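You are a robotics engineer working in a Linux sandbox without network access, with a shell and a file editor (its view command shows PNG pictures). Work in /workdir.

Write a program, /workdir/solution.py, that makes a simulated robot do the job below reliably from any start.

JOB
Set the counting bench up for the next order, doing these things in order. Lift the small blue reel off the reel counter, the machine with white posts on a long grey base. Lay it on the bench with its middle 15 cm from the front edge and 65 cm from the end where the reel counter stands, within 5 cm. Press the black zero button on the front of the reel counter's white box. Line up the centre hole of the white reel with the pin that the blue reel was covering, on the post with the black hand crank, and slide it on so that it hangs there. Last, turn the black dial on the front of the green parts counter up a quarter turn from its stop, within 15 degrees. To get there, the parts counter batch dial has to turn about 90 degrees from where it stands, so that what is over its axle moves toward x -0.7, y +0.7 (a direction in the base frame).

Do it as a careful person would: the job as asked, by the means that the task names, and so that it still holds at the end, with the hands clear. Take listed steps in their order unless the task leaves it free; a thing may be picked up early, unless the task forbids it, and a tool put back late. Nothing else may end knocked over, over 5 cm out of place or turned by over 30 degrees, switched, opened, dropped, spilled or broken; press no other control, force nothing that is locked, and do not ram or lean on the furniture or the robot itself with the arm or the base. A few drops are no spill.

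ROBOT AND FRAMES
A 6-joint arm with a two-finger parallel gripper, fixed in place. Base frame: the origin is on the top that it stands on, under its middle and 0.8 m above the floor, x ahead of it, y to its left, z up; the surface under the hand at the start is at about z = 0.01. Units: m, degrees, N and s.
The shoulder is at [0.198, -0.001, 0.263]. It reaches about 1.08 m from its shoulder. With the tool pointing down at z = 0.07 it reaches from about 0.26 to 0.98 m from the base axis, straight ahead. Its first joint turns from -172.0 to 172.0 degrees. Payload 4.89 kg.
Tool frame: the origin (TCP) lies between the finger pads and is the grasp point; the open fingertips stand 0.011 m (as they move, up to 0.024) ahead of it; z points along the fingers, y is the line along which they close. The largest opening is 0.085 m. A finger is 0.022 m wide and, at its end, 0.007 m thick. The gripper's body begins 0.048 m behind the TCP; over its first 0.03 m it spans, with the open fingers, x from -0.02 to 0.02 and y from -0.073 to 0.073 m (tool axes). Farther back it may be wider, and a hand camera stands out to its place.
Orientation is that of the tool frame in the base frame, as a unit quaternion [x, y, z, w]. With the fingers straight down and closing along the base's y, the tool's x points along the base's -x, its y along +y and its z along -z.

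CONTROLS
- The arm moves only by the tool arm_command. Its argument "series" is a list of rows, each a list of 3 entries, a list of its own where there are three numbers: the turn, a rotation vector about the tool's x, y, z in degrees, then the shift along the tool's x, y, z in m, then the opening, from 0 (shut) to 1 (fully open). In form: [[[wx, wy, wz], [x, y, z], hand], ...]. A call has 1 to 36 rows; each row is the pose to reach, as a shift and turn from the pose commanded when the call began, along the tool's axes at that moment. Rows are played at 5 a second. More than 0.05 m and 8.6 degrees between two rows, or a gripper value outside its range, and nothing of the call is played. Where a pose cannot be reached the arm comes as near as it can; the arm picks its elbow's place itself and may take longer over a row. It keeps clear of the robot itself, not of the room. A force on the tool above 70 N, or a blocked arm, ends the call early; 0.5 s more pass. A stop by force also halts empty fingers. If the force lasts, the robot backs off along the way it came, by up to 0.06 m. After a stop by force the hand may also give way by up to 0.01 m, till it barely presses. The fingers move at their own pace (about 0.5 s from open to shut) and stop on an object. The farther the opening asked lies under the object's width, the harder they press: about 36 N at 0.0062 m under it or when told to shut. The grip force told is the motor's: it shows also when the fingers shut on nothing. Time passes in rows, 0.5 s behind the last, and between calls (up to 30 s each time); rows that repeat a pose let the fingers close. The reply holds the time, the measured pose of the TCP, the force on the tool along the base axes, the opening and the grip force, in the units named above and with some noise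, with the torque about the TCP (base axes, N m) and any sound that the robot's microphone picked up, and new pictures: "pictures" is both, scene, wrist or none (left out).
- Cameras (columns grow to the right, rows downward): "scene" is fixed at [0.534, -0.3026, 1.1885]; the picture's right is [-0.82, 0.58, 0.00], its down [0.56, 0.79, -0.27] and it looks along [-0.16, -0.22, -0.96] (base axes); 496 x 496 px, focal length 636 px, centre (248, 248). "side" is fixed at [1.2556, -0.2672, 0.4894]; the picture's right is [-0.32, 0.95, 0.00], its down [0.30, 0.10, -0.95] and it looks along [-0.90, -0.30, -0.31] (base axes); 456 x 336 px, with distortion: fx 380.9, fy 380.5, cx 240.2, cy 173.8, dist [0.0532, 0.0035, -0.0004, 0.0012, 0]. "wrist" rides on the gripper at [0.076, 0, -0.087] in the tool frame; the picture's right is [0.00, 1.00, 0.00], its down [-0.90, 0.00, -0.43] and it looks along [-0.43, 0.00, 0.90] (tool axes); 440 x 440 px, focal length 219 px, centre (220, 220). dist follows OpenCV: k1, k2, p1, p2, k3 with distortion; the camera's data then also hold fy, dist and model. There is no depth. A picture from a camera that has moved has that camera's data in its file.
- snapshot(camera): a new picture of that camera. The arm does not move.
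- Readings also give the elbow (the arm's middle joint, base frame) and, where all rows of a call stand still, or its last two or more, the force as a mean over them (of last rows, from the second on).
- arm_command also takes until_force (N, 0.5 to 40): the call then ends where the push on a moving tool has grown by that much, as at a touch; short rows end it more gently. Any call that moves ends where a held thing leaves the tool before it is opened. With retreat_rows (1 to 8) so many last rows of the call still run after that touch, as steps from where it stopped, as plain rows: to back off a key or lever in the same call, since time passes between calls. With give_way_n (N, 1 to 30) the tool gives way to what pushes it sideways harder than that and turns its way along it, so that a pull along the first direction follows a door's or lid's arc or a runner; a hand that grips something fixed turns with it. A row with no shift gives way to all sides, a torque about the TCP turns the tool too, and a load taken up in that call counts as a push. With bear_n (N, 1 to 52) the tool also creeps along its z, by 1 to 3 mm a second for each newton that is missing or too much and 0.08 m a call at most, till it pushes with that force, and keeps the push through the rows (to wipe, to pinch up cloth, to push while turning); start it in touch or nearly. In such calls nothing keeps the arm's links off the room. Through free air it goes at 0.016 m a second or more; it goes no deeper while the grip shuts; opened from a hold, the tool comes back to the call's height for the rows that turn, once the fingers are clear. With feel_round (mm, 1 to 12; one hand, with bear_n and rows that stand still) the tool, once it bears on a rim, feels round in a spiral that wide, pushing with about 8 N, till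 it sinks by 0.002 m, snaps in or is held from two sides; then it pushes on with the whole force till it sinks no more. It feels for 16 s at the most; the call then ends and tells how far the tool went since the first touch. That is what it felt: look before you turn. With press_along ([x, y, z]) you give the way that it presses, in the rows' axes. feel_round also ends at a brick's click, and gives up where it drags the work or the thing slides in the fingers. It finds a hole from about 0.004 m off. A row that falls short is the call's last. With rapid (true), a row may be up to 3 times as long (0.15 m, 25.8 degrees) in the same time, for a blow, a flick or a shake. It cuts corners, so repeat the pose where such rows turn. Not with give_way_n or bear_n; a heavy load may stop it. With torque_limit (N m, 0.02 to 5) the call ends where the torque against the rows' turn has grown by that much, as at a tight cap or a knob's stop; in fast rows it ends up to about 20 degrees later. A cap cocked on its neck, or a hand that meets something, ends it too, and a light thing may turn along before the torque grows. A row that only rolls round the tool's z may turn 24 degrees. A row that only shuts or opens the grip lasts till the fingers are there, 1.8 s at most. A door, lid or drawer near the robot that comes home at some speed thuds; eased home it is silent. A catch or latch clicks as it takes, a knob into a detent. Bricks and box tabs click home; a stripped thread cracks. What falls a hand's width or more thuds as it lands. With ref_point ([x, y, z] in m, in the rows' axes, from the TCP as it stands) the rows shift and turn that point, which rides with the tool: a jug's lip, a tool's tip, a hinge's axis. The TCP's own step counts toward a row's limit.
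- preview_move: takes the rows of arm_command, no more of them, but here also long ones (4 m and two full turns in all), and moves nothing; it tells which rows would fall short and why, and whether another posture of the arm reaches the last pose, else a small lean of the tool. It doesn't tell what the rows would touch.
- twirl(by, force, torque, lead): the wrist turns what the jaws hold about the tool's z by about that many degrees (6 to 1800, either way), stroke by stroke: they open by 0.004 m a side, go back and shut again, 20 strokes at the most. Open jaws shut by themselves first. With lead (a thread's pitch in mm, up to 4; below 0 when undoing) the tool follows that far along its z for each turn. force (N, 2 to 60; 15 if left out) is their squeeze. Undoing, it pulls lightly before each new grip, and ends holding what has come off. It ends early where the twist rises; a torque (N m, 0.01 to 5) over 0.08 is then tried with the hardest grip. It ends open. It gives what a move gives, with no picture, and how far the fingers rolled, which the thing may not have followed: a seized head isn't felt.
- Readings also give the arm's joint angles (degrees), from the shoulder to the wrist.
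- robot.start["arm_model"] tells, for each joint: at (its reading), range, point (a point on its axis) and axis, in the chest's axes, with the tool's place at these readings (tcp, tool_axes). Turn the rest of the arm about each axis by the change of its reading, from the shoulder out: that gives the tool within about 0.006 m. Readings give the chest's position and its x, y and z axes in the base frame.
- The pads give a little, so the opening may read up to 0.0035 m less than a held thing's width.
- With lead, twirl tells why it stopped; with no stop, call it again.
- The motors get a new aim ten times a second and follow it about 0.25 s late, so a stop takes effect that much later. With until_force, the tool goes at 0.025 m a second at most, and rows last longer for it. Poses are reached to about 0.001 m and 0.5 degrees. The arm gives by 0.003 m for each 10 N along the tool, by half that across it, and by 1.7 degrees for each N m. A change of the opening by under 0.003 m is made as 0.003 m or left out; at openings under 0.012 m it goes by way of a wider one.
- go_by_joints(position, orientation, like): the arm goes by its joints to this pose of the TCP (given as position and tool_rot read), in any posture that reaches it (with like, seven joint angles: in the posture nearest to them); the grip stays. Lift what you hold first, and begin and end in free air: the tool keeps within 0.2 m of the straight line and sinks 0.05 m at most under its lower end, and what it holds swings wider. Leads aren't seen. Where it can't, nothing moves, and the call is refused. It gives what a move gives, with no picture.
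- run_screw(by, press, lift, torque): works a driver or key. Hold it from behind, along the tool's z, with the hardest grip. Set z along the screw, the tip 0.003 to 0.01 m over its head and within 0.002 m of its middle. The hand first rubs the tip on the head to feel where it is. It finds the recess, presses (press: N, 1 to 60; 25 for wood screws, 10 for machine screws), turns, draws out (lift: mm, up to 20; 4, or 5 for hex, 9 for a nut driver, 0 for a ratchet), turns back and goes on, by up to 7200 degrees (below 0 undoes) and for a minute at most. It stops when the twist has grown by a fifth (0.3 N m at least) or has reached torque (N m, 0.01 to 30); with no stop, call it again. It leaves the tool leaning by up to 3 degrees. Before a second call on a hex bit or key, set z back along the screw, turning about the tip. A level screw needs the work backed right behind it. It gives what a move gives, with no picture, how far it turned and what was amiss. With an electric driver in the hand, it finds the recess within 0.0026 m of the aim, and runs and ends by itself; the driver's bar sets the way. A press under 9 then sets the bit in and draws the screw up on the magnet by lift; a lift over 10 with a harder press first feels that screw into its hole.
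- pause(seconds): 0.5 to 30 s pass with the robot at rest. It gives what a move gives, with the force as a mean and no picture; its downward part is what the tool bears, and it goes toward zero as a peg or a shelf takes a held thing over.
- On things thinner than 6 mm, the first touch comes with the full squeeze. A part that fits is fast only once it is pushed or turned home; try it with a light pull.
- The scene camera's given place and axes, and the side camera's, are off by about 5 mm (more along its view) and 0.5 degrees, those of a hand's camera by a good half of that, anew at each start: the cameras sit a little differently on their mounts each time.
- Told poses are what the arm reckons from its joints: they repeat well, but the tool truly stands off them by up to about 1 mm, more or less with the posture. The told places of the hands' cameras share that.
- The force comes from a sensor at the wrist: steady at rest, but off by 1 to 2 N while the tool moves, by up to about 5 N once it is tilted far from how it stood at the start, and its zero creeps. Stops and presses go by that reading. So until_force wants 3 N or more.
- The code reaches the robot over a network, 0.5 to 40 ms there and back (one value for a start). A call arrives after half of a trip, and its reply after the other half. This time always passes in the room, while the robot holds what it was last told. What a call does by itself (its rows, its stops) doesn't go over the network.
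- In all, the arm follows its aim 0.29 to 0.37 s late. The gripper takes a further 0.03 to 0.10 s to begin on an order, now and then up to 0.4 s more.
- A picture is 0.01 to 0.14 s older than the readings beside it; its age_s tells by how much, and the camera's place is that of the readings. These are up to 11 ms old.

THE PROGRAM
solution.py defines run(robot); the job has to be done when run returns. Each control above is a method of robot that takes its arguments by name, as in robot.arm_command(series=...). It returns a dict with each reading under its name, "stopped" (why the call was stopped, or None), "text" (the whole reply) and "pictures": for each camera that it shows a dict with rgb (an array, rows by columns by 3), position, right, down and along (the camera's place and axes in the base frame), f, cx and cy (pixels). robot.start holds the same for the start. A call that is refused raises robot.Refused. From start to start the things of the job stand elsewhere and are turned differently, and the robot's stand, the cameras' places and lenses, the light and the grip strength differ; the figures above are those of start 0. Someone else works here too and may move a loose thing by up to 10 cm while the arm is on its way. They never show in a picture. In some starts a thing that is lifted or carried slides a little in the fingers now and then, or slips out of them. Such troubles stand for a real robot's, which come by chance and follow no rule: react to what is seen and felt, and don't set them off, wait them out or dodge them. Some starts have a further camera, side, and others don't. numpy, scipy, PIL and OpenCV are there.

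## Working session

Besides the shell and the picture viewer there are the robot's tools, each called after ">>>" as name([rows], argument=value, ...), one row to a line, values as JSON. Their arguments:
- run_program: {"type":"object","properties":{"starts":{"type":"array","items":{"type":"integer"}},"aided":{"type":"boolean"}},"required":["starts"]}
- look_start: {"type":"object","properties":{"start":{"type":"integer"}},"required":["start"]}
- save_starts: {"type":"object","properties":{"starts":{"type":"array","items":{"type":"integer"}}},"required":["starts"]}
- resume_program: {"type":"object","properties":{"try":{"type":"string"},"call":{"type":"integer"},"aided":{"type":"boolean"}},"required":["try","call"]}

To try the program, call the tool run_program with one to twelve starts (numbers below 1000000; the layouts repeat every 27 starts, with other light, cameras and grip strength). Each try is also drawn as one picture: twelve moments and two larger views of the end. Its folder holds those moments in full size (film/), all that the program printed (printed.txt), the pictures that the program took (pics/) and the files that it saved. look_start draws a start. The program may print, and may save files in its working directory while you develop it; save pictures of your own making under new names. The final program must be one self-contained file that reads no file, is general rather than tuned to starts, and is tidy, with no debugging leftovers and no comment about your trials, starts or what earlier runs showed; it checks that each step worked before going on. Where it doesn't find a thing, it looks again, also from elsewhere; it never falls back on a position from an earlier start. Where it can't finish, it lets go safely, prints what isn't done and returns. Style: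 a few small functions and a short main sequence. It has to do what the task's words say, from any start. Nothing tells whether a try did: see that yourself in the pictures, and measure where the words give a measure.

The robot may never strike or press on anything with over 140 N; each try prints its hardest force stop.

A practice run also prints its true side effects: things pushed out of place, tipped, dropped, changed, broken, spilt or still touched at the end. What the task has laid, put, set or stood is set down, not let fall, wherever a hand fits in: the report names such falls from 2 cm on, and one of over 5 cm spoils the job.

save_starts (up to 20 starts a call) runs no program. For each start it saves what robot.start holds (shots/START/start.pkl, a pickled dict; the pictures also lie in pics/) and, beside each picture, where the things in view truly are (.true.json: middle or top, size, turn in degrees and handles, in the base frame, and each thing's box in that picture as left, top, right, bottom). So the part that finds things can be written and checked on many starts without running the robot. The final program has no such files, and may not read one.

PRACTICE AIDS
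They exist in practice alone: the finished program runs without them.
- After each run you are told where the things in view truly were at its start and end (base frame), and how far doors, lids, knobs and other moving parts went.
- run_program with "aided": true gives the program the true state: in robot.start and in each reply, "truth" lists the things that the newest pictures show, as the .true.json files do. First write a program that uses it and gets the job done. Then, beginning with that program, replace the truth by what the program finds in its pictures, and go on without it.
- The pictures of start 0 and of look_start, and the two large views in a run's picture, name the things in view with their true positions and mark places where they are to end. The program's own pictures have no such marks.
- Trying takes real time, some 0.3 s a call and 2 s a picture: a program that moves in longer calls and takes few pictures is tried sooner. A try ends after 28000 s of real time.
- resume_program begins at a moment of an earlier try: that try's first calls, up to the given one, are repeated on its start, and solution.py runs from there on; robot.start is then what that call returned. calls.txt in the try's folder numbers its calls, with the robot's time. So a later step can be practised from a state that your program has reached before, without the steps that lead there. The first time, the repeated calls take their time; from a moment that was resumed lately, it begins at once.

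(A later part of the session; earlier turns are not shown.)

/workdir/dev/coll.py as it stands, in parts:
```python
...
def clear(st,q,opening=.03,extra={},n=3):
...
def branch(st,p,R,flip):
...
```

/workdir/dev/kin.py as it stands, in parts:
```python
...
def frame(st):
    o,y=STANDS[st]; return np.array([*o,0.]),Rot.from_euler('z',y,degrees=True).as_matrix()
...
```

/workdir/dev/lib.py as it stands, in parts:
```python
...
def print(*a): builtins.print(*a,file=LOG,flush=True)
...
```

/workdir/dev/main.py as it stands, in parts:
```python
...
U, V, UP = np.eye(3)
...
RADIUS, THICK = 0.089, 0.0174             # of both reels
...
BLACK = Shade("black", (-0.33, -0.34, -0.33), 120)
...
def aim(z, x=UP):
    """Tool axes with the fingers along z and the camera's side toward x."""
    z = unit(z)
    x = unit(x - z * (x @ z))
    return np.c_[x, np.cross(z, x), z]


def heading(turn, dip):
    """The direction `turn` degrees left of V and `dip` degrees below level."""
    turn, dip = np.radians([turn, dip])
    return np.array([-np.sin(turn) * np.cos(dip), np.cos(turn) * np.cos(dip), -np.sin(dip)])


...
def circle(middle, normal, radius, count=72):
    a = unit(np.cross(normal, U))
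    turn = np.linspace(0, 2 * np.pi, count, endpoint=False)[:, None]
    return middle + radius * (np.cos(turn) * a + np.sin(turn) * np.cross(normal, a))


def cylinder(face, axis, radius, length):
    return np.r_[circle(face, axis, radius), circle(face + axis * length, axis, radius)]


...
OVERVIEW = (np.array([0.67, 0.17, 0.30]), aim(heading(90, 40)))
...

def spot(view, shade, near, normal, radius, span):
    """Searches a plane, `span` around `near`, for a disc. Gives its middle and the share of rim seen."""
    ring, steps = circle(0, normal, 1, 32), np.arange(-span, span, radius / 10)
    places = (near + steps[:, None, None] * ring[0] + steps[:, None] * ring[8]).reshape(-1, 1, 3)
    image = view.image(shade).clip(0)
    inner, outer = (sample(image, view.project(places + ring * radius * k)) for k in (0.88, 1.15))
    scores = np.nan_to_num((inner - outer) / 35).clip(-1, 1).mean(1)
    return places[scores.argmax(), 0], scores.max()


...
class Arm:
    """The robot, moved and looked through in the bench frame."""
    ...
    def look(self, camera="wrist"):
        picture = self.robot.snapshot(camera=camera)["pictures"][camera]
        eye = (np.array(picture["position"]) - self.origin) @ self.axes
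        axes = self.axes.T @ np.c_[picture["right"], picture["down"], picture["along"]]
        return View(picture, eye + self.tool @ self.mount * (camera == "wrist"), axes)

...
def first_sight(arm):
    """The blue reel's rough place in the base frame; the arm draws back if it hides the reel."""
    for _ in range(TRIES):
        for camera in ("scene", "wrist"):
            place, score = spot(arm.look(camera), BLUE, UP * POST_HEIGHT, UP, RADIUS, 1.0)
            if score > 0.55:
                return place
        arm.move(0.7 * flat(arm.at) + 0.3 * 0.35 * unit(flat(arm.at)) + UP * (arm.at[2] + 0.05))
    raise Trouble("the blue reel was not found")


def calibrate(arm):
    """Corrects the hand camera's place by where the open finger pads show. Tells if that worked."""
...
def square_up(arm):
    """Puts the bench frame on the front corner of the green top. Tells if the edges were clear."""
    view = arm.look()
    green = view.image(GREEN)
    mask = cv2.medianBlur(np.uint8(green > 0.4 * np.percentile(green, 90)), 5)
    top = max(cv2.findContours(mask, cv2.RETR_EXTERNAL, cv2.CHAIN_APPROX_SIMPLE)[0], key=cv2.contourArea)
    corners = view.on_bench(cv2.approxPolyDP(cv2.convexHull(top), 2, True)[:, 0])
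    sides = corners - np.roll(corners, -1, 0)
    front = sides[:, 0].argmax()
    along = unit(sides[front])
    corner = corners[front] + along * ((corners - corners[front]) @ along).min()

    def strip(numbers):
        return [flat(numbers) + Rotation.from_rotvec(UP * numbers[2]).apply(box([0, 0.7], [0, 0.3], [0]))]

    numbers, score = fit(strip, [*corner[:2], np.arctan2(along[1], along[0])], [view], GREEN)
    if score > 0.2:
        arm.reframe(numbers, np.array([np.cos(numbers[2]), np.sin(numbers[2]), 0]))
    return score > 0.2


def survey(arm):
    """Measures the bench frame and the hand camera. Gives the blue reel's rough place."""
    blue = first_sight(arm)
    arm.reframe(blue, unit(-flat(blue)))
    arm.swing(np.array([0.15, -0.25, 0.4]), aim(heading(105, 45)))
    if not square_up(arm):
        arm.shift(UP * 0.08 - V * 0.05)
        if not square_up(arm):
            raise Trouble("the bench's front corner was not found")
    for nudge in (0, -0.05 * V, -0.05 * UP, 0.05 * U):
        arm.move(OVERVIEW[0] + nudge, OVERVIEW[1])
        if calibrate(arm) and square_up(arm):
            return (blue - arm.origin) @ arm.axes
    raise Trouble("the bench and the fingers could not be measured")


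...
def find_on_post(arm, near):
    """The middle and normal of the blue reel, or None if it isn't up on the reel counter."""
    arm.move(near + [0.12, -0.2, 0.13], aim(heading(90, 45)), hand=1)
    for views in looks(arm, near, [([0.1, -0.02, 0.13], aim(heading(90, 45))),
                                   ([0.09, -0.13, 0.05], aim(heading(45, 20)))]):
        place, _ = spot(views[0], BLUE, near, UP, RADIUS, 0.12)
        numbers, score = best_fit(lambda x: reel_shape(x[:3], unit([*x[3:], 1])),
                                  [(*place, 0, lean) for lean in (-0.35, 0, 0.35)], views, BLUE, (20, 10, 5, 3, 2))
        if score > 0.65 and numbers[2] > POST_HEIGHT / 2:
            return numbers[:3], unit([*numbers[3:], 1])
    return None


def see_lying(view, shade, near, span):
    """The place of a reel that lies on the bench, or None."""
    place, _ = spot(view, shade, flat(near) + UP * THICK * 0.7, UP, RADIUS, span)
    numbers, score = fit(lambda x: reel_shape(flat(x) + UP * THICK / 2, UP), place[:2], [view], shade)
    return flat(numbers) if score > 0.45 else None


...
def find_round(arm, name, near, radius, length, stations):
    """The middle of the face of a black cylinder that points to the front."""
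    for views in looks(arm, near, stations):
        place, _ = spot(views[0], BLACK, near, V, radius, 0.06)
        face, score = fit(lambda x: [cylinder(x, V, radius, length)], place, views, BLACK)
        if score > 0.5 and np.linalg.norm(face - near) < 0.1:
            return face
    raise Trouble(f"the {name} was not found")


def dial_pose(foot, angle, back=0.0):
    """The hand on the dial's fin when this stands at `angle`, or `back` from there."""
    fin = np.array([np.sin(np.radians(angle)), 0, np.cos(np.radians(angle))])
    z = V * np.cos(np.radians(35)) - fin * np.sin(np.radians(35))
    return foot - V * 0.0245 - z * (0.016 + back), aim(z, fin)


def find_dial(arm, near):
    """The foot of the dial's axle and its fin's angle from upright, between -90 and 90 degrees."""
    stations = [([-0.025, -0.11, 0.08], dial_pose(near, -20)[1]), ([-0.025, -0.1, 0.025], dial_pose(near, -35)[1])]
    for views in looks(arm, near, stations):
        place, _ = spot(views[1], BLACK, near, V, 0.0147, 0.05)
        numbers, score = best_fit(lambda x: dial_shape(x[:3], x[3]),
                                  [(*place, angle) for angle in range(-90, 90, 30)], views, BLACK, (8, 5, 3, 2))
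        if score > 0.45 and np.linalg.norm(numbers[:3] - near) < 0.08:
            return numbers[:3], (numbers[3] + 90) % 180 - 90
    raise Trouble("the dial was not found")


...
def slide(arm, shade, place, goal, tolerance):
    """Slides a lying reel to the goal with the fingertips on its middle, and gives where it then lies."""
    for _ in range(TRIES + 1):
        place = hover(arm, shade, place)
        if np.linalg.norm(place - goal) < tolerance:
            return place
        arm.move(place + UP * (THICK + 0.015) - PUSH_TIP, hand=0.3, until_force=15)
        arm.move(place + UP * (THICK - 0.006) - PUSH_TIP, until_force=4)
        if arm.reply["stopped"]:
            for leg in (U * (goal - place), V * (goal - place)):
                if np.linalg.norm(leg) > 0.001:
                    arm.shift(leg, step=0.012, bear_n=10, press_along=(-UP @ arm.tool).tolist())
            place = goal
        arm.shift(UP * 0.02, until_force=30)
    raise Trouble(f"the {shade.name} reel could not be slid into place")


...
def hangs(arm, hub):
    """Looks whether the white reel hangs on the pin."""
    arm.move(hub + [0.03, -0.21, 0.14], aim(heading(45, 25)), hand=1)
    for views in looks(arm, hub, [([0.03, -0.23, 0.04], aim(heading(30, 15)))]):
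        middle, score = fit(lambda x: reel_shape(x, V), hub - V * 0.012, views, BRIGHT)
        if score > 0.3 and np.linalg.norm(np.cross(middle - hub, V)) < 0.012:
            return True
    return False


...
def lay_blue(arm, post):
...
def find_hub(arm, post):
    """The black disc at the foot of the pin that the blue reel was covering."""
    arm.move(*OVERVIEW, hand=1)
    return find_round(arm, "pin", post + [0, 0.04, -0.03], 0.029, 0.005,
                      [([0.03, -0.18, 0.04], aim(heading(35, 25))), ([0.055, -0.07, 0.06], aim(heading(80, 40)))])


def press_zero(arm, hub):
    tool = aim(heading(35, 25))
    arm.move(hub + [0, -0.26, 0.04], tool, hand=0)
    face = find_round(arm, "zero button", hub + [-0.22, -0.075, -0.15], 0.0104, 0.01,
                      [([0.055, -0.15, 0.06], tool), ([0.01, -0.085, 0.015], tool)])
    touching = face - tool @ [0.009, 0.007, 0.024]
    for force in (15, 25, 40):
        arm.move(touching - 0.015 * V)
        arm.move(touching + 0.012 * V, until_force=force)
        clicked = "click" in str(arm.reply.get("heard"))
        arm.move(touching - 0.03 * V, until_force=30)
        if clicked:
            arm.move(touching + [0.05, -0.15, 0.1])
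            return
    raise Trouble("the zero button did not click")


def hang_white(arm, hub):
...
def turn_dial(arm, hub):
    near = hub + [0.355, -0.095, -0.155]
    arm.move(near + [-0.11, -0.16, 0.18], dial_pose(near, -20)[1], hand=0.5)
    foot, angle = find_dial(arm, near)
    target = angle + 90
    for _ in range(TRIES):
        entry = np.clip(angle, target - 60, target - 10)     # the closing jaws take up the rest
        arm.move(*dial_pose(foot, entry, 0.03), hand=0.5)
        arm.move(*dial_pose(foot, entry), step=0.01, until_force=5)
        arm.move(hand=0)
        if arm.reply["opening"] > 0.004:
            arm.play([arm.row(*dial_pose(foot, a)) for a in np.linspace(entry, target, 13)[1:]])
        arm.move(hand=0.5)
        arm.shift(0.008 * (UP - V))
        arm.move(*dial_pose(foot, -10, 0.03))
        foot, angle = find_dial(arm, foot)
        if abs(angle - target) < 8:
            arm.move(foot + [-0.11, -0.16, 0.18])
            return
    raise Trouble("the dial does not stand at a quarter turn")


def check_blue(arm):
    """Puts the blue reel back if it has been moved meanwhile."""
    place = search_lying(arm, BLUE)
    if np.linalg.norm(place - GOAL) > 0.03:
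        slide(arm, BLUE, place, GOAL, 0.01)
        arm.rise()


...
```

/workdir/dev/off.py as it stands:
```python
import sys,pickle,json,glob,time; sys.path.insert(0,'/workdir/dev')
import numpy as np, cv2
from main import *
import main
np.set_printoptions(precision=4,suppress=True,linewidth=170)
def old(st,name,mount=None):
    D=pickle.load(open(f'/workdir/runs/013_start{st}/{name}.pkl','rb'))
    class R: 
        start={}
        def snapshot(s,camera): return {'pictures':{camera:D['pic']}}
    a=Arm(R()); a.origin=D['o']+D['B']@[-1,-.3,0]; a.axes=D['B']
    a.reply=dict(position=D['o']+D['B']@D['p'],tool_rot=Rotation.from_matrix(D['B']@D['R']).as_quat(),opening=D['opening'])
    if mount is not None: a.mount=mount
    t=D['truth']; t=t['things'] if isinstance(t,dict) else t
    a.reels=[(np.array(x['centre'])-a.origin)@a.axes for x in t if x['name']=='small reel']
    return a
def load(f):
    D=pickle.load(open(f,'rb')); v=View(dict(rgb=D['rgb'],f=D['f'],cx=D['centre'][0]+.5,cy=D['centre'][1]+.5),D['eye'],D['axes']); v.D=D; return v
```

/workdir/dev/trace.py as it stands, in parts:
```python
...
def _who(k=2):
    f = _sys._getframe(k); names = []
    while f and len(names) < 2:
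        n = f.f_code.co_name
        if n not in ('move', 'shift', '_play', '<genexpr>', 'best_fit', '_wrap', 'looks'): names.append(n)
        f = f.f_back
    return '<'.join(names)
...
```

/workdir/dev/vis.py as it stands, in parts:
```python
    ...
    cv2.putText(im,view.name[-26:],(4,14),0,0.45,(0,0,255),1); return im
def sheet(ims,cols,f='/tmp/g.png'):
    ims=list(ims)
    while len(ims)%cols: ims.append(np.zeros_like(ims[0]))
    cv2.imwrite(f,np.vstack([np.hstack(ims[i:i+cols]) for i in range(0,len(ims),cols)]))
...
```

```bash
cd /workdir && cut -c1-200 runs/014_start8/log.txt | grep -v LOOK | awk 'NR<32 || /press_zero|thread|hangs|dial|find_round|measure|let_go/'
```

```text
   * spot first_sight<survey (array([ 0.6974, -0.2257,  0.25  ]), np.float32(0.99230874))
   6.1 swing<survey [ 0.15   -0.25    0.4005] F [-0.   0.4 -0.7] o 0.0852 q -10 9 0 87 -39 -85 -5   
   * fit square_up<survey (array([-0.4338, -0.5903,  0.318 ]), np.float64(0.48333333333333334))
   7.6 survey<survey [0.6706 0.1708 0.2997] F [ 0.3  0.5 -0.2] o 0.0852 q -16 8 0 105 -18 -77 -11   
   * best_fit calibrate<survey (array([-0.0047, -0.0007,  0.006 ]), np.float64(0.9125))
   * fit square_up<survey (array([-0.0079, -0.0011, -0.0009]), np.float64(0.36666666666666664))
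   FRAME [1.2998 0.2035 0.    ] -179.76023702718769 mid [ 0.3011 -0.1006  0.    ] mount [ 0.0047  0.0007 -0.006 ] post [0.6042 0.4267 0.25  ]
   9.3 find_on_post<lay_blue [0.7236 0.2269 0.3803] F [-0.1  0.2 -0.6] o 0.0852 q -27 1 0 99 -38 -71 -20   
  11.2 find_on_post<lay_blue [0.7046 0.4064 0.3809] F [-0.1  0.  -0.2] o 0.0852 q -48 13 0 87 -46 -58 -38   
  13.5 find_on_post<lay_blue [0.6943 0.2967 0.2999] F [ 0.4  0.6 -0.5] o 0.0852 q -11 10 0 112 8 -121 13   
   * spot find_on_post<lay_blue (array([0.5996, 0.4224, 0.25  ]), np.float32(0.9647002))
   * best_fit find_on_post<lay_blue (array([ 0.6016,  0.4194,  0.2448, -0.0195, -0.3555]), np.float64(0.9))
  17.8 take_from_post<lay_blue [0.6956 0.3159 0.2734] F [-2.5  1.1 -2.5] o 0.038 q -32 10 0 138 63 -76 -108   
  19.1 take_from_post<lay_blue [0.6958 0.3366 0.217 ] F [-2.6  0.9 -2.3] o 0.038 q -35 20 0 139 75 -73 -107   
  22.6 grip<take_from_post [0.6297 0.3581 0.2239] F [-2.2  0.7 -2.8] o 0.038 q -32 25 0 128 68 -76 -108   
  23.8 grip<take_from_post [0.6297 0.3581 0.2237] F [-2.1  0.6 -2.8] o 0.0172 q -32 25 0 128 68 -76 -108   
  25.3 take_from_post<lay_blue [0.6294 0.3499 0.2468] F [-2.8  1.2 -3.8] o 0.0172 q -31 21 0 128 64 -77 -108   HELD [-0.0525 -0.0003  0.0489]
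  27.8 take_from_post<lay_blue [0.6303 0.1595 0.2467] F [-2.6  1.6 -3.5] o 0.0172 q -3 22 0 126 64 -106 -110   HELD [-0.052   0.      0.0484]
  30.3 set_down<lay_blue [0.6973 0.0727 0.1085] F [-2.4  1.2 -2.6] o 0.0172 q 13 39 0 128 78 -122 -90   HELD [-0.0529 -0.0006  0.0484]
  32.2 set_down<lay_blue [ 0.6973 -0.0271  0.094 ] F [-2.3  1.4 -2.9] o 0.0172 q 27 44 0 118 72 -136 -90   HELD [-0.0526 -0.0001  0.0487]
  33.9 set_down<lay_blue [ 0.6968 -0.027   0.0341] F [-1.8  0.7 -2.7] o 0.0172 q 27 53 0 115 79 -136 -90   HELD [-0.0526 -0.0002  0.0482]
  35.8 set_down<lay_blue [ 0.6972 -0.0277  0.0089] F [-2.2  1.3 -2.5] o 0.0172 q 27 57 0 114 81 -136 -90 stopped in row 1: the force on the tool changed by as much as was aske  HELD [-0.0522  0.      
  37.1 withdraw<set_down [ 0.6972 -0.0277  0.009 ] F [-1.9  1.2 -2.3] o 0.038 q 27 57 0 114 81 -136 -90   
  38.8 withdraw<set_down [ 0.7584 -0.0488  0.0088] F [-2.   1.2 -2.1] o 0.038 q 34 56 0 118 84 -144 -90   
  40.2 withdraw<set_down [ 0.7584 -0.0494  0.1094] F [-2.   0.8 -2.8] o 0.038 q 34 41 0 122 73 -144 -90   
  41.7 set_down<lay_blue [0.7584 0.0506 0.1093] F [-2.3  0.8 -2.3] o 0.038 q 19 38 0 134 82 -129 -90   
  43.2 rise<search_lying [0.7584 0.0504 0.2001] F [-2.2  0.6 -2.7] o 0.038 q 19 22 0 134 66 -129 -90   
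  46.7 rise<search_lying [0.6696 0.1695 0.3002] F [ 0.4 -0.  -0.7] o 0.0852 q -16 9 0 104 -18 -78 -10   
  47.8 search_lying<lay_blue [0.6702 0.1704 0.3   ] F [ 0.3  0.1 -0.1] o 0.0852 q -15 11 0 100 -25 -79 -11   
   * spot see_lying<search_lying (array([0.438 , 0.1929, 0.0122]), np.float32(1.0))
   * fit see_lying<search_lying (array([0.4387, 0.199 ]), np.float64(1.0))
  65.8 find_round<find_hub [0.6346 0.2861 0.2603] F [ 0.6 -0.6 -0.4] o 0.0852 q -5 27 0 94 -5 -134 26   
  68.1 find_round<find_hub [0.659  0.3976 0.2803] F [ 0.4 -0.3 -0.4] o 0.0852 q -40 17 0 97 -20 -67 -21   
   * spot find_round<find_hub (array([0.6033, 0.4667, 0.222 ]), np.float32(0.9499769))
   * fit find_round<find_hub (array([0.6023, 0.4634, 0.2205]), np.float64(0.9041666666666667))
  71.3 press_zero<run [0.602  0.2036 0.261 ] F [ 0.8 -0.1 -0.4] o 0.0 q 5 35 0 82 -16 -141 36   
  74.3 find_round<press_zero [0.4371 0.2371 0.1303] F [ 0.6 -0.4 -0.5] o 0.0 q 1 63 0 48 -18 -138 32   
  75.8 find_round<press_zero [0.392  0.3032 0.0856] F [ 0.9 -0.8 -0.1] o 0.0 q -4 71 0 38 -17 -134 27   
   * spot find_round<press_zero (array([0.3976, 0.3884, 0.1295]), np.float32(0.6521048))
   * fit find_round<press_zero (array([0.3947, 0.393 , 0.124 ]), np.float64(0.375))
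  77.6 find_round<press_zero [0.4576 0.2182 0.1505] F [ 0.4  0.1 -0.8] o 0.0 q 2 60 0 53 -19 -140 33   
  79.1 find_round<press_zero [0.4118 0.2835 0.1051] F [ 0.9 -0.6 -0.7] o 0.0 q -3 67 0 45 -15 -135 28   
   * spot find_round<press_zero (array([0.3986, 0.3884, 0.1295]), np.float32(0.6552738))
   * fit find_round<press_zero (array([0.3936, 0.3968, 0.1219]), np.float64(0.44583333333333336))
  81.6 find_round<press_zero [0.4171 0.2092 0.171 ] F [ 0.4 -0.1 -0.8] o 0.0 q 3 66 0 37 -29 -140 34   
  83.1 find_round<press_zero [0.3725 0.2734 0.1244] F [ 0.9 -0.5 -0.6] o 0.0 q -2 76 0 23 -29 -136 29   
   * spot find_round<press_zero (array([0.3872, 0.3884, 0.0816]), np.float32(0.6913258))
   * fit find_round<press_zero (array([0.3838, 0.3829, 0.0798]), np.float64(0.6916666666666667))
  85.6 press_zero<run [0.3926 0.3416 0.0822] F [ 0.5 -0.4 -0.7] o 0.0 q -8 70 0 40 -14 -131 25   
  87.5 press_zero<run [0.393  0.3695 0.0822] F [ 0.3 -2.5 -0.5] o 0.0 q -10 70 0 42 -12 -130 23   
  89.8 press_zero<run [0.3929 0.3286 0.0818] F [ 0.2  0.4 -0.4] o 0.0 q -7 71 0 40 -15 -132 26   
  90.9 press_zero<run [0.3922 0.3426 0.0817] F [ 0.8 -0.6 -0.6] o 0.0 q -8 70 0 40 -14 -131 25   
  92.7 press_zero<run [0.3925 0.3696 0.0822] F [-0.  -2.7 -0.7] o 0.0 q -10 70 0 41 -12 -130 23  click 
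  95.9 press_zero<run [0.3938 0.3289 0.0812] F [ 0.5 -0.  -0.8] o 0.0 q -7 71 0 40 -15 -132 26   
  97.8 press_zero<run [0.4418 0.2082 0.1812] F [ 0.4  0.2 -0.8] o 0.0 q 3 61 0 46 -25 -140 34   
 134.2 thread<hang_white [0.5528 0.1939 0.2715] F [ 0.2 -0.2 -1.9] o 0.0172 q -14 27 0 83 -24 -79 -10   HELD [-0.0515  0.0005  0.0496]
 135.8 thread<hang_white [0.5816 0.2634 0.2909] F [ 0.1 -0.1 -1.6] o 0.0168 q -24 23 0 86 -26 -73 -17   HELD [-0.0521 -0.0003  0.0495]
   * fit measure_hold<thread (array([ 0.0012, -0.0001]), np.float64(0.5333333333333333))
   * measure_hold thread<hang_white [-0.0523  0.      0.0492]
 137.9 thread<hang_white [0.6027 0.3642 0.2925] F [ 0.1 -0.2 -1.3] o 0.0168 q -36 24 0 84 -30 -65 -26   HELD [-0.0514 -0.0002  0.0498]
 142.5 thread<hang_white [0.6029 0.455  0.2918] F [-0.1 -1.3 -0.8] o 0.0172 q -44 30 0 76 -36 -59 -33 stopped in row 10: the force on the tool changed by as much as was ask  HELD [-0.0518 -0.      0.0
 143.4 thread<hang_white [0.6031 0.4513 0.2924] F [ 0.1  0.5 -0.9] o 0.0172 q -44 30 0 77 -36 -59 -33   HELD [-0.052  -0.0004  0.049 ]
 144.7 thread<hang_white [0.6032 0.4513 0.2924] F [ 0.3  0.4 -0.5] o 0.03 q -44 30 0 77 -36 -59 -33   
 146.3 thread<hang_white [0.6027 0.4507 0.3619] F [ 0.1  0.4 -1.1] o 0.03 q -44 28 0 69 -45 -59 -33   
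 148.6 hangs<hang_white [0.6329 0.2535 0.3609] F [ 0.2  0.4 -0.5] o 0.0852 q -4 17 0 91 -13 -126 20   
 150.1 hangs<hang_white [0.6327 0.2324 0.2602] F [ 0.6 -0.1 -0.4] o 0.0852 q 4 32 0 91 2 -150 28   
   * fit hangs<hang_white (array([0.6035, 0.4499, 0.219 ]), np.float64(0.8916666666666667))
 151.8 turn_dial<run [0.8037 0.2148 0.2481] F [ 0.6 -1.1 -0.7] o 0.042 q 7 38 0 92 -66 -148 91   
 152.7 let_go<run [0.8044 0.2128 0.249 ] F [ 0.6 -1.  -0.5] o 0.042 q 8 38 0 92 -67 -148 92   
 153.8 let_go<run [0.8045 0.2143 0.2583] F [ 1.  -1.4 -0.8] o 0.042 q 7 37 0 92 -66 -148 91   
```

```bash
cd /workdir && cut -c1-220 runs/014_start1/log.txt | grep -n -E "press_zero|grip|withdraw" | head -24
```

```text
21:  21.3 grip<take_from_post [0.641  0.3475 0.2241] F [-0.4  4.1  3.1] o 0.0384 q -93 24 0 128 68 -59 -107   
22:  22.6 grip<take_from_post [0.641  0.3475 0.2238] F [-0.2  4.   3.2] o 0.0173 q -93 24 0 128 68 -59 -107   
29:  34.7 withdraw<set_down [ 0.6959 -0.0277  0.0174] F [-2.3  1.9  8. ] o 0.0384 q -33 55 0 130 95 -120 -90   
30:  36.3 withdraw<set_down [ 0.7578 -0.0497  0.0156] F [-1.1  3.8  3.6] o 0.0381 q -26 56 0 135 100 -127 -90   
31:  37.8 withdraw<set_down [ 0.7588 -0.0497  0.1156] F [-1.   4.   3.1] o 0.0381 q -26 36 0 140 86 -127 -90   
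59:  67.0 press_zero<run [0.6154 0.1923 0.2608] F [-1.3  3.1  1.6] o 0.0 q -52 25 0 97 -3 -132 24   
60:  69.0 find_round<press_zero [0.4492 0.2269 0.1308] F [-1.1  2.6  1.6] o 0.0 q -53 53 0 67 -3 -130 24   
61:   LOOK v12 find_round<press_zero
62:  70.4 find_round<press_zero [0.4041 0.2924 0.087 ] F [-1.3  2.8  1.3] o 0.0 q -57 62 0 56 -3 -127 20   
63:   LOOK v13 find_round<press_zero
64:   * spot find_round<press_zero (array([0.3961, 0.3774, 0.0802]), np.float32(0.69969237))
65:   * fit find_round<press_zero (array([0.3938, 0.3823, 0.0742]), np.float64(0.7125))
66:  71.7 press_zero<run [0.4031 0.3429 0.076 ] F [-1.1  2.4  1.3] o 0.0 q -62 64 0 55 -1 -123 17   
67:  73.4 press_zero<run [0.4028 0.3658 0.0761] F [-2.4 -6.4  4.2] o 0.0 q -63 64 0 55 -0 -121 16  click 
68:  75.5 press_zero<run [0.4024 0.3309 0.0759] F [-1.6  2.6  1.8] o 0.0 q -60 63 0 56 -1 -124 18   
69:  77.4 press_zero<run [0.4523 0.2072 0.1774] F [-1.2  3.2  1. ] o 0.0 q -51 50 0 66 -8 -132 24   
91: 103.6 grip<take_from_bench [ 0.48   -0.0312  0.0081] F [-0.6  3.4  3.1] o 0.0384 q -37 61 0 96 67 -117 -90 stopped in row 7: the force on the tool changed by as much as was aske  
92: 104.6 withdraw<grip [ 0.4799 -0.0313  0.0082] F [-1.2  3.4  3. ] o 0.0384 q -37 61 0 96 67 -116 -90   
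93: 106.2 withdraw<grip [ 0.5418 -0.053   0.0086] F [-1.3  3.9  3.7] o 0.0384 q -33 58 0 105 74 -120 -90   
94: 107.7 withdraw<grip [ 0.5421 -0.053   0.108 ] F [-1.   3.5  3.3] o 0.0384 q -33 45 0 109 64 -120 -90   
109: 127.0 grip<take_from_bench [ 0.4757 -0.0305  0.0089] F [-1.4  2.8  2.9] o 0.0384 q -37 61 0 96 67 -117 -90 stopped in row 7: the force on the tool changed by as much as was aske  
110: 128.0 withdraw<grip [ 0.4757 -0.0303  0.0091] F [-2.9  1.1  3.1] o 0.0384 q -37 61 0 96 67 -117 -90   
111: 129.6 withdraw<grip [ 0.5372 -0.0522  0.0091] F [-1.4  4.1  3.4] o 0.0384 q -33 59 0 104 73 -120 -90   
112: 131.0 withdraw<grip [ 0.5368 -0.0523  0.1094] F [-1.2  3.9  3.1] o 0.0384 q -33 46 0 108 64 -120 -90   
```

```bash
cd /workdir && cut -c1-220 runs/014_start1/log.txt | sed -n '1,11p;25,29p'; cat > dev/vv.py <<'E'
import sys,cv2,numpy as np,pickle
out='/tmp/g.png'; cols=int(sys.argv[1]); sz=int(sys.argv[2]); ims=[]
for f in sys.argv[3:]:
    im=pickle.load(open(f,'rb'))['rgb'][:,:,::-1]; k=sz/max(im.shape[:2]); im=cv2.resize(im,(sz,sz),interpolation=cv2.INTER_CUBIC if k>1 else cv2.INTER_AREA)
    cv2.putText(im,f[-24:],(4,14),0,0.45,(0,0,255),1); ims.append(im)
while len(ims)%cols: ims.append(np.zeros_like(ims[0]))
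cv2.imwrite(out,np.vstack([np.hstack(ims[i:i+cols]) for i in range(0,len(ims),cols)]))
E
grep LOOK runs/014_start8/log.txt | tr '\n' ' '; python3 dev/vv.py 3 440 runs/014_start1/v0{2,4}.pkl runs/014_start1/v1{2,3}.pkl runs/014_start8/v1{3,4}.pkl
```

```text
   LOOK v01 first_sight<survey
   * spot first_sight<survey (array([ 0.2702, -0.6618,  0.25  ]), np.float32(0.9016273))
   5.5 swing<survey [ 0.1507 -0.2499  0.3997] F [-1.5  1.3  1.6] o 0.0851 q -65 9 0 88 -39 -81 -9   
   LOOK v02 square_up<survey
   * fit square_up<survey (array([-0.3806, -0.6244,  0.4026]), np.float64(0.475))
   6.9 survey<survey [0.6702 0.1694 0.3012] F [-0.7  1.6  2.6] o 0.0851 q -77 6 0 107 -21 -66 -22   
   LOOK v03 calibrate<survey
   * best_fit calibrate<survey (array([-0.001 ,  0.0006, -0.0007]), np.float64(0.95))
   LOOK v04 square_up<survey
   * fit square_up<survey (array([ 0.001 , -0.0062,  0.0247]), np.float64(0.225))
   FRAME [ 0.9958 -0.7731  0.    ] 136.69270115665392 mid [ 0.0623 -0.3055  0.    ] mount [ 0.001  -0.0006  0.0007] post [0.6043 0.4167 0.25  ]
  28.6 set_down<lay_blue [0.697  0.0724 0.1093] F [-0.9  4.4  3. ] o 0.0173 q -53 37 0 141 88 -100 -90   HELD [-0.0522  0.      0.0478]
  30.4 set_down<lay_blue [ 0.6971 -0.0271  0.0933] F [-0.7  4.   2.2] o 0.0168 q -33 41 0 134 84 -120 -90   HELD [-0.0513 -0.0001  0.0478]
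  31.8 set_down<lay_blue [ 0.6972 -0.0272  0.0335] F [-1.2  3.4  3.1] o 0.0168 q -33 52 0 131 92 -120 -90   HELD [-0.0513 -0.0003  0.0479]
  33.5 set_down<lay_blue [ 0.6974 -0.0268  0.0158] F [-1.1  4.2  2.9] o 0.0168 q -33 55 0 130 94 -120 -90 stopped in row 1: the force on the tool changed by as much as was aske  HELD [-0.0518  0.0005  0.0475]
  34.7 withdraw<set_down [ 0.6959 -0.0277  0.0174] F [-2.3  1.9  8. ] o 0.0384 q -33 55 0 130 95 -120 -90   
   LOOK v01 first_sight<survey    LOOK v02 square_up<survey    LOOK v03 calibrate<survey    LOOK v04 square_up<survey    LOOK v05 find_on_post<lay_blue    LOOK v06 find_on_post<lay_blue    LOOK v07 search_lying<lay_blue    LOOK v08 hover<slide    LOOK v09 hover<slide    LOOK v10 find_round<find_hub    LOOK v11 find_round<find_hub    LOOK v12 find_round<press_zero    LOOK v13 find_round<press_zero    LOOK v14 find_round<press_zero    LOOK v15 find_round<press_zero    LOOK v16 find_round<press_zero    LOOK v17 find_round<press_zero    LOOK v18 search_lying<take_from_bench    LOOK v19 hover<slide    LOOK v20 hover<slide    LOOK v21 measure_hold<thread    LOOK v22 hangs<hang_white 
```

View /tmp/g.png

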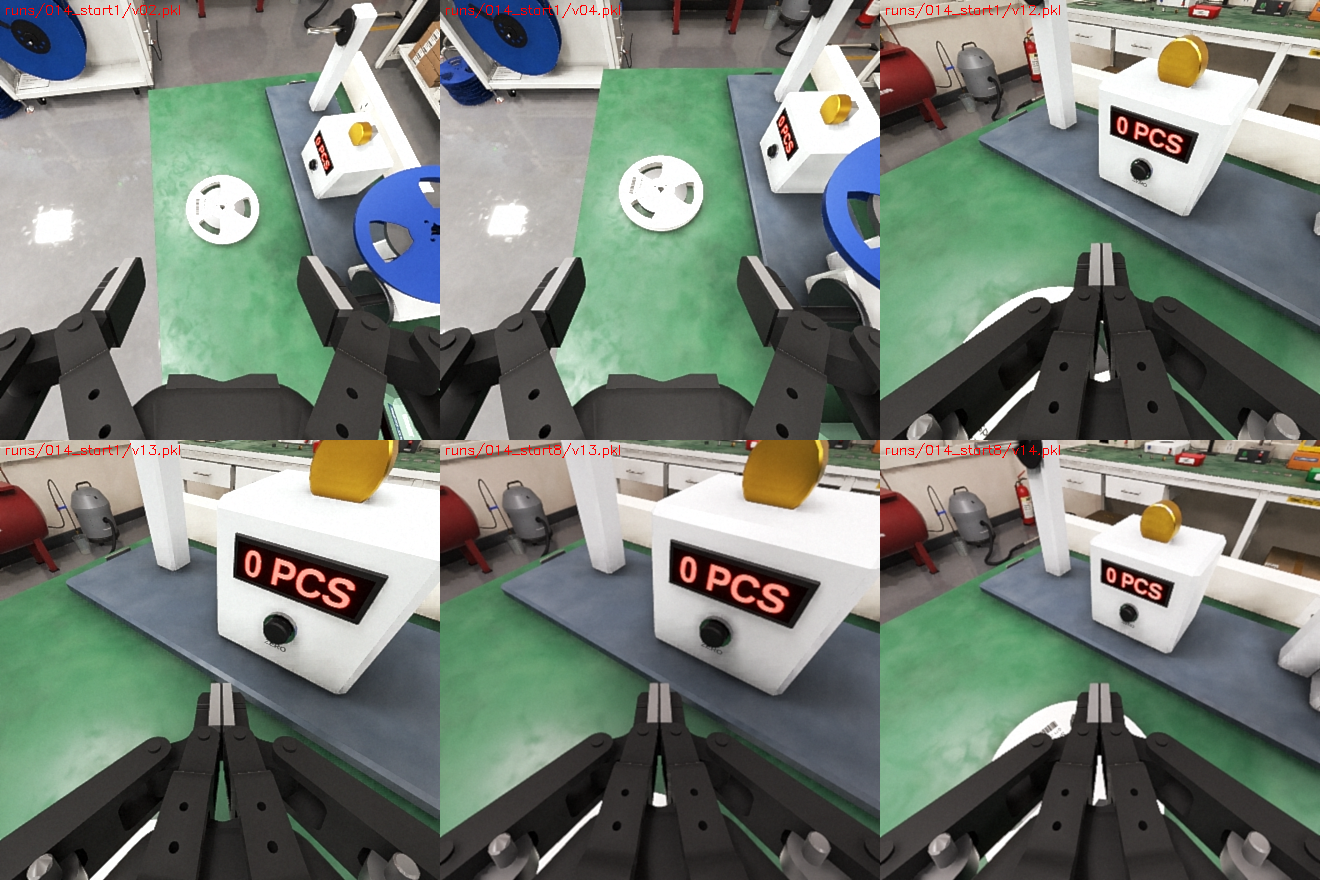

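```bash
cd /workdir && cat > /tmp/c.py <<'E'
import sys; sys.path.insert(0,'/workdir/dev')
from coll import *
import main as M
print(RNG.tolist())
O=np.array([-1,-.3,0]); hub=np.array([.6,.462,.22]); near=np.array([.955,.3685,.065]); post=np.array([.6,.42,.25]); btn=np.array([.38,.387,.07])
N=[0,[0.02,-0.02,0.02],[-0.02,-0.03,0.04]]
def chk(name,p,R,nudges=[0],op=.042):
    Q=[];C=[]
    for st in 'ABCD':
        for n in nudges:
            q=branch(st,np.array(p)+n+O,R,True)
            if q is None: print(name,st,'far'); continue
            Q.append(q); C.append(clear(st,q,op,{},1)[::-1])
    Q=np.array(Q); print('%-14s'%name,' '.join('%d..%d'%(a,b) for a,b in zip(Q.min(0),Q.max(0))),min(C)[1])
A=lambda t,d:M.aim(M.heading(t,d))
if __name__=='__main__':
  for a in(-20,-30,-40):
    R=M.dial_pose(near,a)[1]
    chk('pre %d'%a,near+[-.11,-.16,.18],R); chk('pre2 %d'%a,near+[-.08,-.12,.12],R); chk('st0 %d'%a,near+[-.025,-.11,.08],R,N)
  chk('st1',near+[-.025,-.1,.025],M.dial_pose(near,-35)[1],N)
  for a in(-50,-40,-10,20,25): chk('dial %d'%a,*M.dial_pose(near,a)); 
  for a in(-50,-40,-10,0,10): chk('dial back %d'%a,*M.dial_pose(near,a,.03))
  chk('hangs',hub+[.03,-.23,.04],A(30,15),N); chk('hangs',hub+[.06,-.2,.05],A(40,20),N)
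  chk('hub1',hub+[.03,-.18,.04],A(35,25),N); chk('hub2',hub+[.055,-.07,.06],A(80,40),N,.085)
  chk('blue1',post+[.1,-.02,.13],A(90,45),N,.085); chk('blue2',post+[.09,-.13,.05],A(45,20),N,.085)
  chk('btn1',btn+[.055,-.15,.06],A(35,25),N,0); chk('btn2',btn+[.01,-.085,.015],A(35,25),N,0)
  chk('edge',[.72,0,.25],A(90,45))
E
python3 /tmp/c.py
```

```text
[[-170.0, 170.0], [-95.0, 112.0], [2.0, 164.0], [-66.0, 273.0], [-170.0, 170.0], [-175.0, 175.0]]
pre -20        -50..7 30..38 93..103 -75..-58 -146..-142 81..100 link/plate 201
pre2 -20       -56..2 31..39 101..111 -60..-39 -147..-144 69..93 link/plate 131
st0 -20        -60..5 27..40 106..124 -60..-24 -147..-142 61..98 link/plate 73
pre -30        -49..6 35..41 91..101 -71..281 -147..-141 82..99 upper/bench 207
pre2 -30       -56..2 37..43 98..107 -68..-48 -149..-143 70..93 link/plate 139
st0 -30        -59..5 33..44 104..120 -68..-33 -149..-142 64..97 body/plate 76
pre -40        -49..6 39..45 89..99 -75..279 -147..-140 83..97 w1/pin 203
pre2 -40       -55..1 42..47 96..105 -72..283 -150..-143 73..92 w1/handle 136
st0 -40        -58..4 39..48 102..118 -75..-43 -152..-141 66..95 body/plate 77
st1            -60..3 43..53 102..118 -64..-29 -151..-142 62..94 link/plate 38
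dial -50       -70..-9 52..59 103..112 -52..-23 -158..-151 42..76 w1/pc 23
dial -40       -71..-10 45..54 107..116 -42..-12 -153..-150 38..73 w1/pc 32
dial -10       -78..-12 28..38 122..132 -10..14 -145..-137 36..67 body/plate 27
dial 20        -93..-17 17..25 139..150 24..41 -136..-113 40..66 body/plate 5
dial 25        -96..-18 17..24 142..152 30..46 -134..-108 41..66 body/plate 0
dial back -50  -65..-5 53..59 101..110 -59..-34 -157..-149 54..82 w2/bench 45
dial back -40  -66..-6 46..54 105..114 -49..-23 -153..-148 49..80 body/plate 47
dial back -10  -73..-7 27..38 120..131 -18..7 -145..-140 42..76 body/plate 27
dial back 0    -77..-8 21..33 126..137 -7..16 -144..-133 42..75 link/plate 20
dial back 10   -81..-9 16..28 132..144 3..26 -142..-126 42..74 link/plate 10
hangs          -52..7 21..34 81..103 -9..13 -152..-140 18..31 link/handle 181
hangs          -61..1 10..21 94..113 -2..12 -136..-121 12..22 link/handle 170
hub1           -61..0 17..29 83..103 -15..1 -137..-124 18..30 link/pin 140
hub2           -97..-34 12..24 82..100 -28..-19 -71..-59 -30..-16 w1/upright 89
blue1          -104..-41 8..22 70..89 -55..-45 -61..-52 -50..-32 w1/upright 34
blue2          -70..-4 0..12 101..118 0..11 -127..-108 6..16 link/pin 182
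btn1           -52..3 51..67 32..67 -29..-5 -140..-131 24..34 body/bench 126
btn2           -57..-2 59..80 12..58 -32..-4 -136..-127 21..29 body/bench 81
edge           -49..10 5..14 103..114 -17..-15 -97..-86 -3..7 upper/bench 207
```

```bash
cd /workdir && python3 - <<'E'
s=open('dev/main.py').read()
def rep(a,b,n=1):
    global s
    assert s.count(a)>=1,a
    s=s.replace(a,b)
rep('''def spot(view, shade, near, normal, radius, span):
    """Searches a plane, `span` around `near`, for a disc. Gives its middle and the share of rim seen."""
    ring, steps = circle(0, normal, 1, 32), np.arange(-span, span, radius / 10)''','''def spot(view, shade, near, normal, span, radius=RADIUS, slack=0.14):
    """Searches a plane, `span` around `near`, for a disc. Gives its middle and the share of rim seen."""
    ring, steps = circle(0, normal, 1, 32), np.arange(-span, span, radius / 10)''')
rep("for k in (0.88, 1.15))","for k in (1 - slack, 1 + slack))")
rep("UP, RADIUS, 1.0)","UP, 1.0)"); rep("UP, RADIUS, 0.12)","UP, 0.12)"); rep("UP, RADIUS, span)","UP, span)")
rep('''        place, _ = spot(views[0], BLACK, near, V, radius, 0.06)
        face, score = fit(lambda x: [cylinder(x, V, radius, length)], place, views, BLACK)
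        if score > 0.5 and np.linalg.norm(face - near) < 0.1:
            return face
''','''        place, _ = spot(views[0], BLACK, near, V, 0.06, radius, 0.45)
        numbers, score = fit(lambda x: [cylinder(x[:3], V, x[3], length)], [*place, radius], views, BLACK)
        if score > 0.6 and abs(numbers[3] - radius) < 0.003:
            return numbers[:3]
''')
rep('-0.15], 0.0104, 0.01,','-0.15], 0.012, 0.007,')
rep("V, 0.0147, 0.05)","V, 0.05, 0.0147, 0.35)")
rep('''    for nudge in (0, -0.05 * V, -0.05 * UP, 0.05 * U):
        arm.move(OVERVIEW[0] + nudge, OVERVIEW[1])
''','''    for station in ([0.7, 0.0, 0.25], [0.66, 0.03, 0.2], [0.74, -0.02, 0.3]):     # the edge between the fingers
        arm.move(np.array(station), aim(heading(90, 45)))
''')
rep("if score > 0.2:","if score > 0.33:"); rep("return score > 0.2\n","return score > 0.33\n")
rep('''[([0.03, -0.23, 0.04], aim(heading(30, 15)))]''','''[([0.06, -0.2, 0.05], aim(heading(40, 20)))]''')
rep('''    stations = [([-0.025, -0.11, 0.08], dial_pose(near, -20)[1]), ([-0.025, -0.1, 0.025], dial_pose(near, -35)[1])]''',
'''    stations = [([-0.015, -0.1, 0.07], dial_pose(near, -10)[1]), ([-0.02, -0.09, 0.025], dial_pose(near, -30)[1])]''')
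rep('''    arm.move(near + [-0.11, -0.16, 0.18], dial_pose(near, -20)[1], hand=0.5)
''','''    arm.move(near + [-0.08, -0.13, 0.12], dial_pose(near, -10)[1], hand=0.5)
''')
rep("arm.move(foot + [-0.11, -0.16, 0.18])","arm.move(foot + [-0.08, -0.13, 0.12], dial_pose(foot, -10)[1])")
rep('''        arm.move(touching - 0.015 * V)
        arm.move(touching + 0.012 * V, until_force=force)''','''        arm.move(touching - 0.02 * V)
        arm.move(touching + 0.025 * V, until_force=force)''')
open('dev/main.py','w').write(s)
E
cat > dev/t2.py <<'E'
from off import *
sets=[]
for st in [1,12,3,24,17]:
    a=old(st,'over'); calibrate(a); m=a.mount
    g=lambda *n:[old(st,k,m).look() for k in n]
    sets.append((st,g('btn1','btn2'),g('hub1','hub2'),g('dial1','dial2'),g('dial3')))
r='runs/014_start8/v%d.pkl'
sets.append((8,[load(r%12),load(r%13)],[load(r%10),load(r%11)],None,None))
sets.append((8,[load(r%16),load(r%17)],None,None,None))
class A:
    def move(s,*a,**k): pass
for st,b,h,d,d3 in sets:
    def use(vs): main.looks=lambda *a:[vs]
    f0=main.fit; sp0=main.spot; log=[]
    main.spot=lambda *a:(lambda r:(log.append('spot %.2f'%r[1]),r)[1])(sp0(*a))
    main.fit=lambda *a:(lambda r:(log.append('%.2f'%r[1]),r)[1])(f0(*a))
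    use(b); T=np.array([.38,.387,.07]); print(st,'btn',((find_round(A(),'b',T+[.01,.005,-.01],.012,.007,0)-T)*1e3).round(1),log,end=' '); log.clear()
    if h: use(h); T=np.array([.6,.462,.22]); print('hub',((find_round(A(),'b',T+[.01,.005,-.01],.029,.005,0)-T)*1e3).round(1),log,end=' '); log.clear()
    if d:
        use(d); T=np.array([.955,.3685,.065]); f,an=find_dial(A(),T+[.01,.005,-.01]); print('\n     dial',((f-T)*1e3).round(1),round(an,1),*log,end=' '); log.clear()
        use(d3*2); f,an=find_dial(A(),T); print('after',((f-T)*1e3).round(1),round(an,1),*log,end=' ')
    print(); main.fit=f0; main.spot=sp0
E
python3 dev/t2.py
cat > dev/dry.py <<'E'
"""Kinematic dry run of main.py on the four stands with the finders stubbed."""
import sys; sys.path.insert(0,'/workdir/dev')
import coll as C, numpy as np, main as M
from scipy.spatial.transform import Rotation as Rot
def who():
    f=sys._getframe(2)
    while f.f_code.co_name in('move','shift','play'): f=f.f_back
    return '%s:%d'%(f.f_code.co_name,f.f_lineno)
REP={}
class Robot:
    class Refused(Exception): pass
    def __init__(s,st):
        s.st=st; s.o,s.B=C.frame(st); s.start=None; s.op=.085
    def put(s,p,R,stop=None):
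        s.p,s.R=p,R; return dict(position=p,tool_rot=Rot.from_matrix(R).as_quat(),opening=s.op,stopped=stop,heard='click')
    def arm_command(s,series,**g):
        w=who(); assert len(series)<=36,(w,len(series))
        for t,d,h in series:
            p=s.p+s.R@d; R=s.R@Rot.from_rotvec(t,degrees=True).as_matrix(); s.op=max(.017,.085*h)
            try: q=C.branch(s.st,s.B.T@(p-s.o),s.B.T@R,True)
            except AssertionError: q=None
            e=REP.setdefault(w,dict(m=(999,''),c=(9,''),q5=0))
            if q is None: e['m']=(-99,'far '+s.st); continue
            m=np.minimum(q-C.RNG[:,0],C.RNG[:,1]-q); e['m']=min(e['m'],(round(m.min()),'q%d %s'%(m.argmin()+1,s.st)))
            t,d=C.clear(s.st,q,.085*h,EXTRA,1); e['c']=min(e['c'],(d,t+' '+s.st))
            if abs(q[5])>60 and q[5]<0: e['q5']=max(e['q5'],-q[4])
        return s.put(p,R,'force' if g.get('until_force') in(3,4) else None)
EXTRA={}
def looks_all(arm,near,stations):
    for _ in M.looks(arm,near,stations): pass
def go(st,white):
    r=Robot(st); a=M.Arm(r); a.origin=r.o+r.B@[-1,-.3,0]; a.axes=r.B
    a.reply=r.put(a.origin+r.B@[.7,0,.25],r.B@M.aim(M.heading(90,45))); M.Arm.look=lambda s,c='wrist':None
    state={'white':np.array([*white,0.]),'blue':np.array([.67,.038,0]),'dial':-70}
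    L0=M.looks
    def looks(arm,near,stations):
        for _ in L0(arm,near,stations): pass
        for v in L0(arm,near,stations): yield v; return
    M.looks=looks
    M.spot=lambda v,sh,near,*k:(near,1)
    def fit(shape,guess,*k):
        g=np.array(guess,float); n=sys._getframe(2).f_code.co_name if sys._getframe(1).f_code.co_name=='<genexpr>' else ''
        if len(g)==5: g=np.array([.6,.419,.244,0,-.344])
        if len(g)==4 and g[0]>.9: g[3]=state['dial']; state['dial']=20
        return g,1
    M.fit=fit; M.best_fit=lambda sh,gs,*k:fit(sh,gs[0])
    def see(v,sh,near,span):
        return state[sh.name] if span>.3 else near
    M.see_lying=see; M.measure_hold=lambda a,h:h
    EXTRA.clear(); EXTRA['blue']=[(-.489,.035,.21),(-.311,.2,.28)]
    T0=M.take_from_post
    def tfp(*k): EXTRA.clear(); return T0(*k)
    M.take_from_post=tfp
    post=np.array([.6,.42,.25]); M.lay_blue(a,post); state['blue']=M.GOAL
    M.find_hub(a,post); hub=np.array([.6,.462,.22]); M.press_zero(a,hub); M.hang_white(a,hub); EXTRA['white']=[(-.489,.14,.13),(-.311,.16,.31)]; M.turn_dial(a,hub); M.check_blue(a)
    M.looks=L0; M.take_from_post=T0
for st in 'ABCD': go(st,eval(sys.argv[1]) if len(sys.argv)>1 else (.42,.27))
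for w,e in REP.items():
    if e['m'][0]<15 or e['c'][0]<.025 or e['q5']>140: print('%-22s'%w,e['m'],e['c'][1],'q5 %.0f'%e['q5'])
E
time python3 dev/dry.py
```

```text
1 btn [1.2 2.1 2.6] ['spot 1.00', '0.70'] hub [0.  0.7 1.3] ['spot 0.99', '0.83'] 
     dial [-0.1  0.2 -0.3] -68.1 spot 0.91 0.64 0.64 0.63 0.46 0.46 0.63 after [-0.1 -1.9  1.9] 18.0 spot 0.89 0.61 0.42 0.40 0.61 0.61 0.61 
12 btn [ 2.5 -0.9  5.3] ['spot 1.00', '0.76'] hub [ 0.8 -0.3  1.8] ['spot 0.99', '0.82'] 
     dial [ 0.7 -0.5  0.1] -68.6 spot 0.90 0.64 0.64 0.64 0.49 0.64 0.64 after [ 0.6 -1.7  1.2] 18.9 spot 0.88 0.60 0.43 0.37 0.60 0.60 0.60 
3 btn [0.3 1.5 2.1] ['spot 1.00', '0.73'] hub [-0.7  0.1  0.6] ['spot 1.00', '0.85'] 
     dial [-0.5 -0.3 -0.8] -68.6 spot 0.90 0.64 0.64 0.64 0.45 0.63 0.64 after [-1.1 -3.   1.8] 18.0 spot 0.87 0.61 0.47 0.47 0.61 0.61 0.61 
24 btn [0.3 0.4 3.6] ['spot 1.00', '0.82'] hub [-0.7  1.  -0.4] ['spot 1.00', '0.84'] 
     dial [-0.5 -1.2 -0.1] -67.8 spot 0.91 0.63 0.62 0.63 0.46 0.46 0.63 after [-0.3 -1.9  0.5] 18.0 spot 0.89 0.65 0.48 0.41 0.64 0.65 0.65 
17 btn [ 1.5 -1.   5.6] ['spot 1.00', '0.78'] hub [ 0.4 -0.4  0.8] ['spot 1.00', '0.81'] 
     dial [-0.  -0.6  0. ] -68.0 spot 0.90 0.63 0.63 0.64 0.45 0.63 0.63 after [ 0.2 -1.9  1.5] 19.0 spot 0.89 0.64 0.39 0.39 0.63 0.63 0.63 
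8 btn [ 1.1  9.3 -2.5] ['spot 1.00', '0.77'] hub [2.3 1.3 0.6] ['spot 1.00', '0.90'] 
8 btn [1.6 8.3 0.1] ['spot 1.00', '0.89'] 
looks:317              (7, 'q4 D') w1/upright 34 C q5 0
grip:436               (26, 'q3 B') body/bench 17 A q5 131
grip:437               (36, 'q3 B') body/bench 17 A q5 127
set_down:486           (33, 'q5 D') body/bench 16 D q5 137
withdraw:447           (33, 'q5 D') body/bench 16 D q5 137
withdraw:448           (26, 'q5 D') body/bench 22 C q5 144
withdraw:449           (26, 'q5 D') body/bench 47 A q5 144
rise:246               (11, 'q4 D') link/bench 74 B q5 130
slide:424              (47, 'q3 B') w1/pin 10 B q5 0
slide:428              (47, 'q3 B') w1/pin 10 B q5 0
press_zero:561         (29, 'q3 C') link/wbox 10 B q5 0
take_from_bench:472    (43, 'q5 D') body/bench 22 B q5 127
thread:510             (13, 'q4 C') w1/upright 75 B q5 0
turn_dial:584          (12, 'q4 D') link/plate 122 B q5 0
turn_dial:593          (14, 'q3 B') body/plate 4 B q5 0
turn_dial:594          (14, 'q3 B') body/plate 4 B q5 0
turn_dial:595          (14, 'q3 B') body/plate 7 B q5 0
turn_dial:596          (19, 'q3 B') body/plate 13 B q5 0
turn_dial:599          (12, 'q4 D') link/plate 61 B q5 0
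real	0m13.788s
user	0m13.956s
sys	0m0.020s
```

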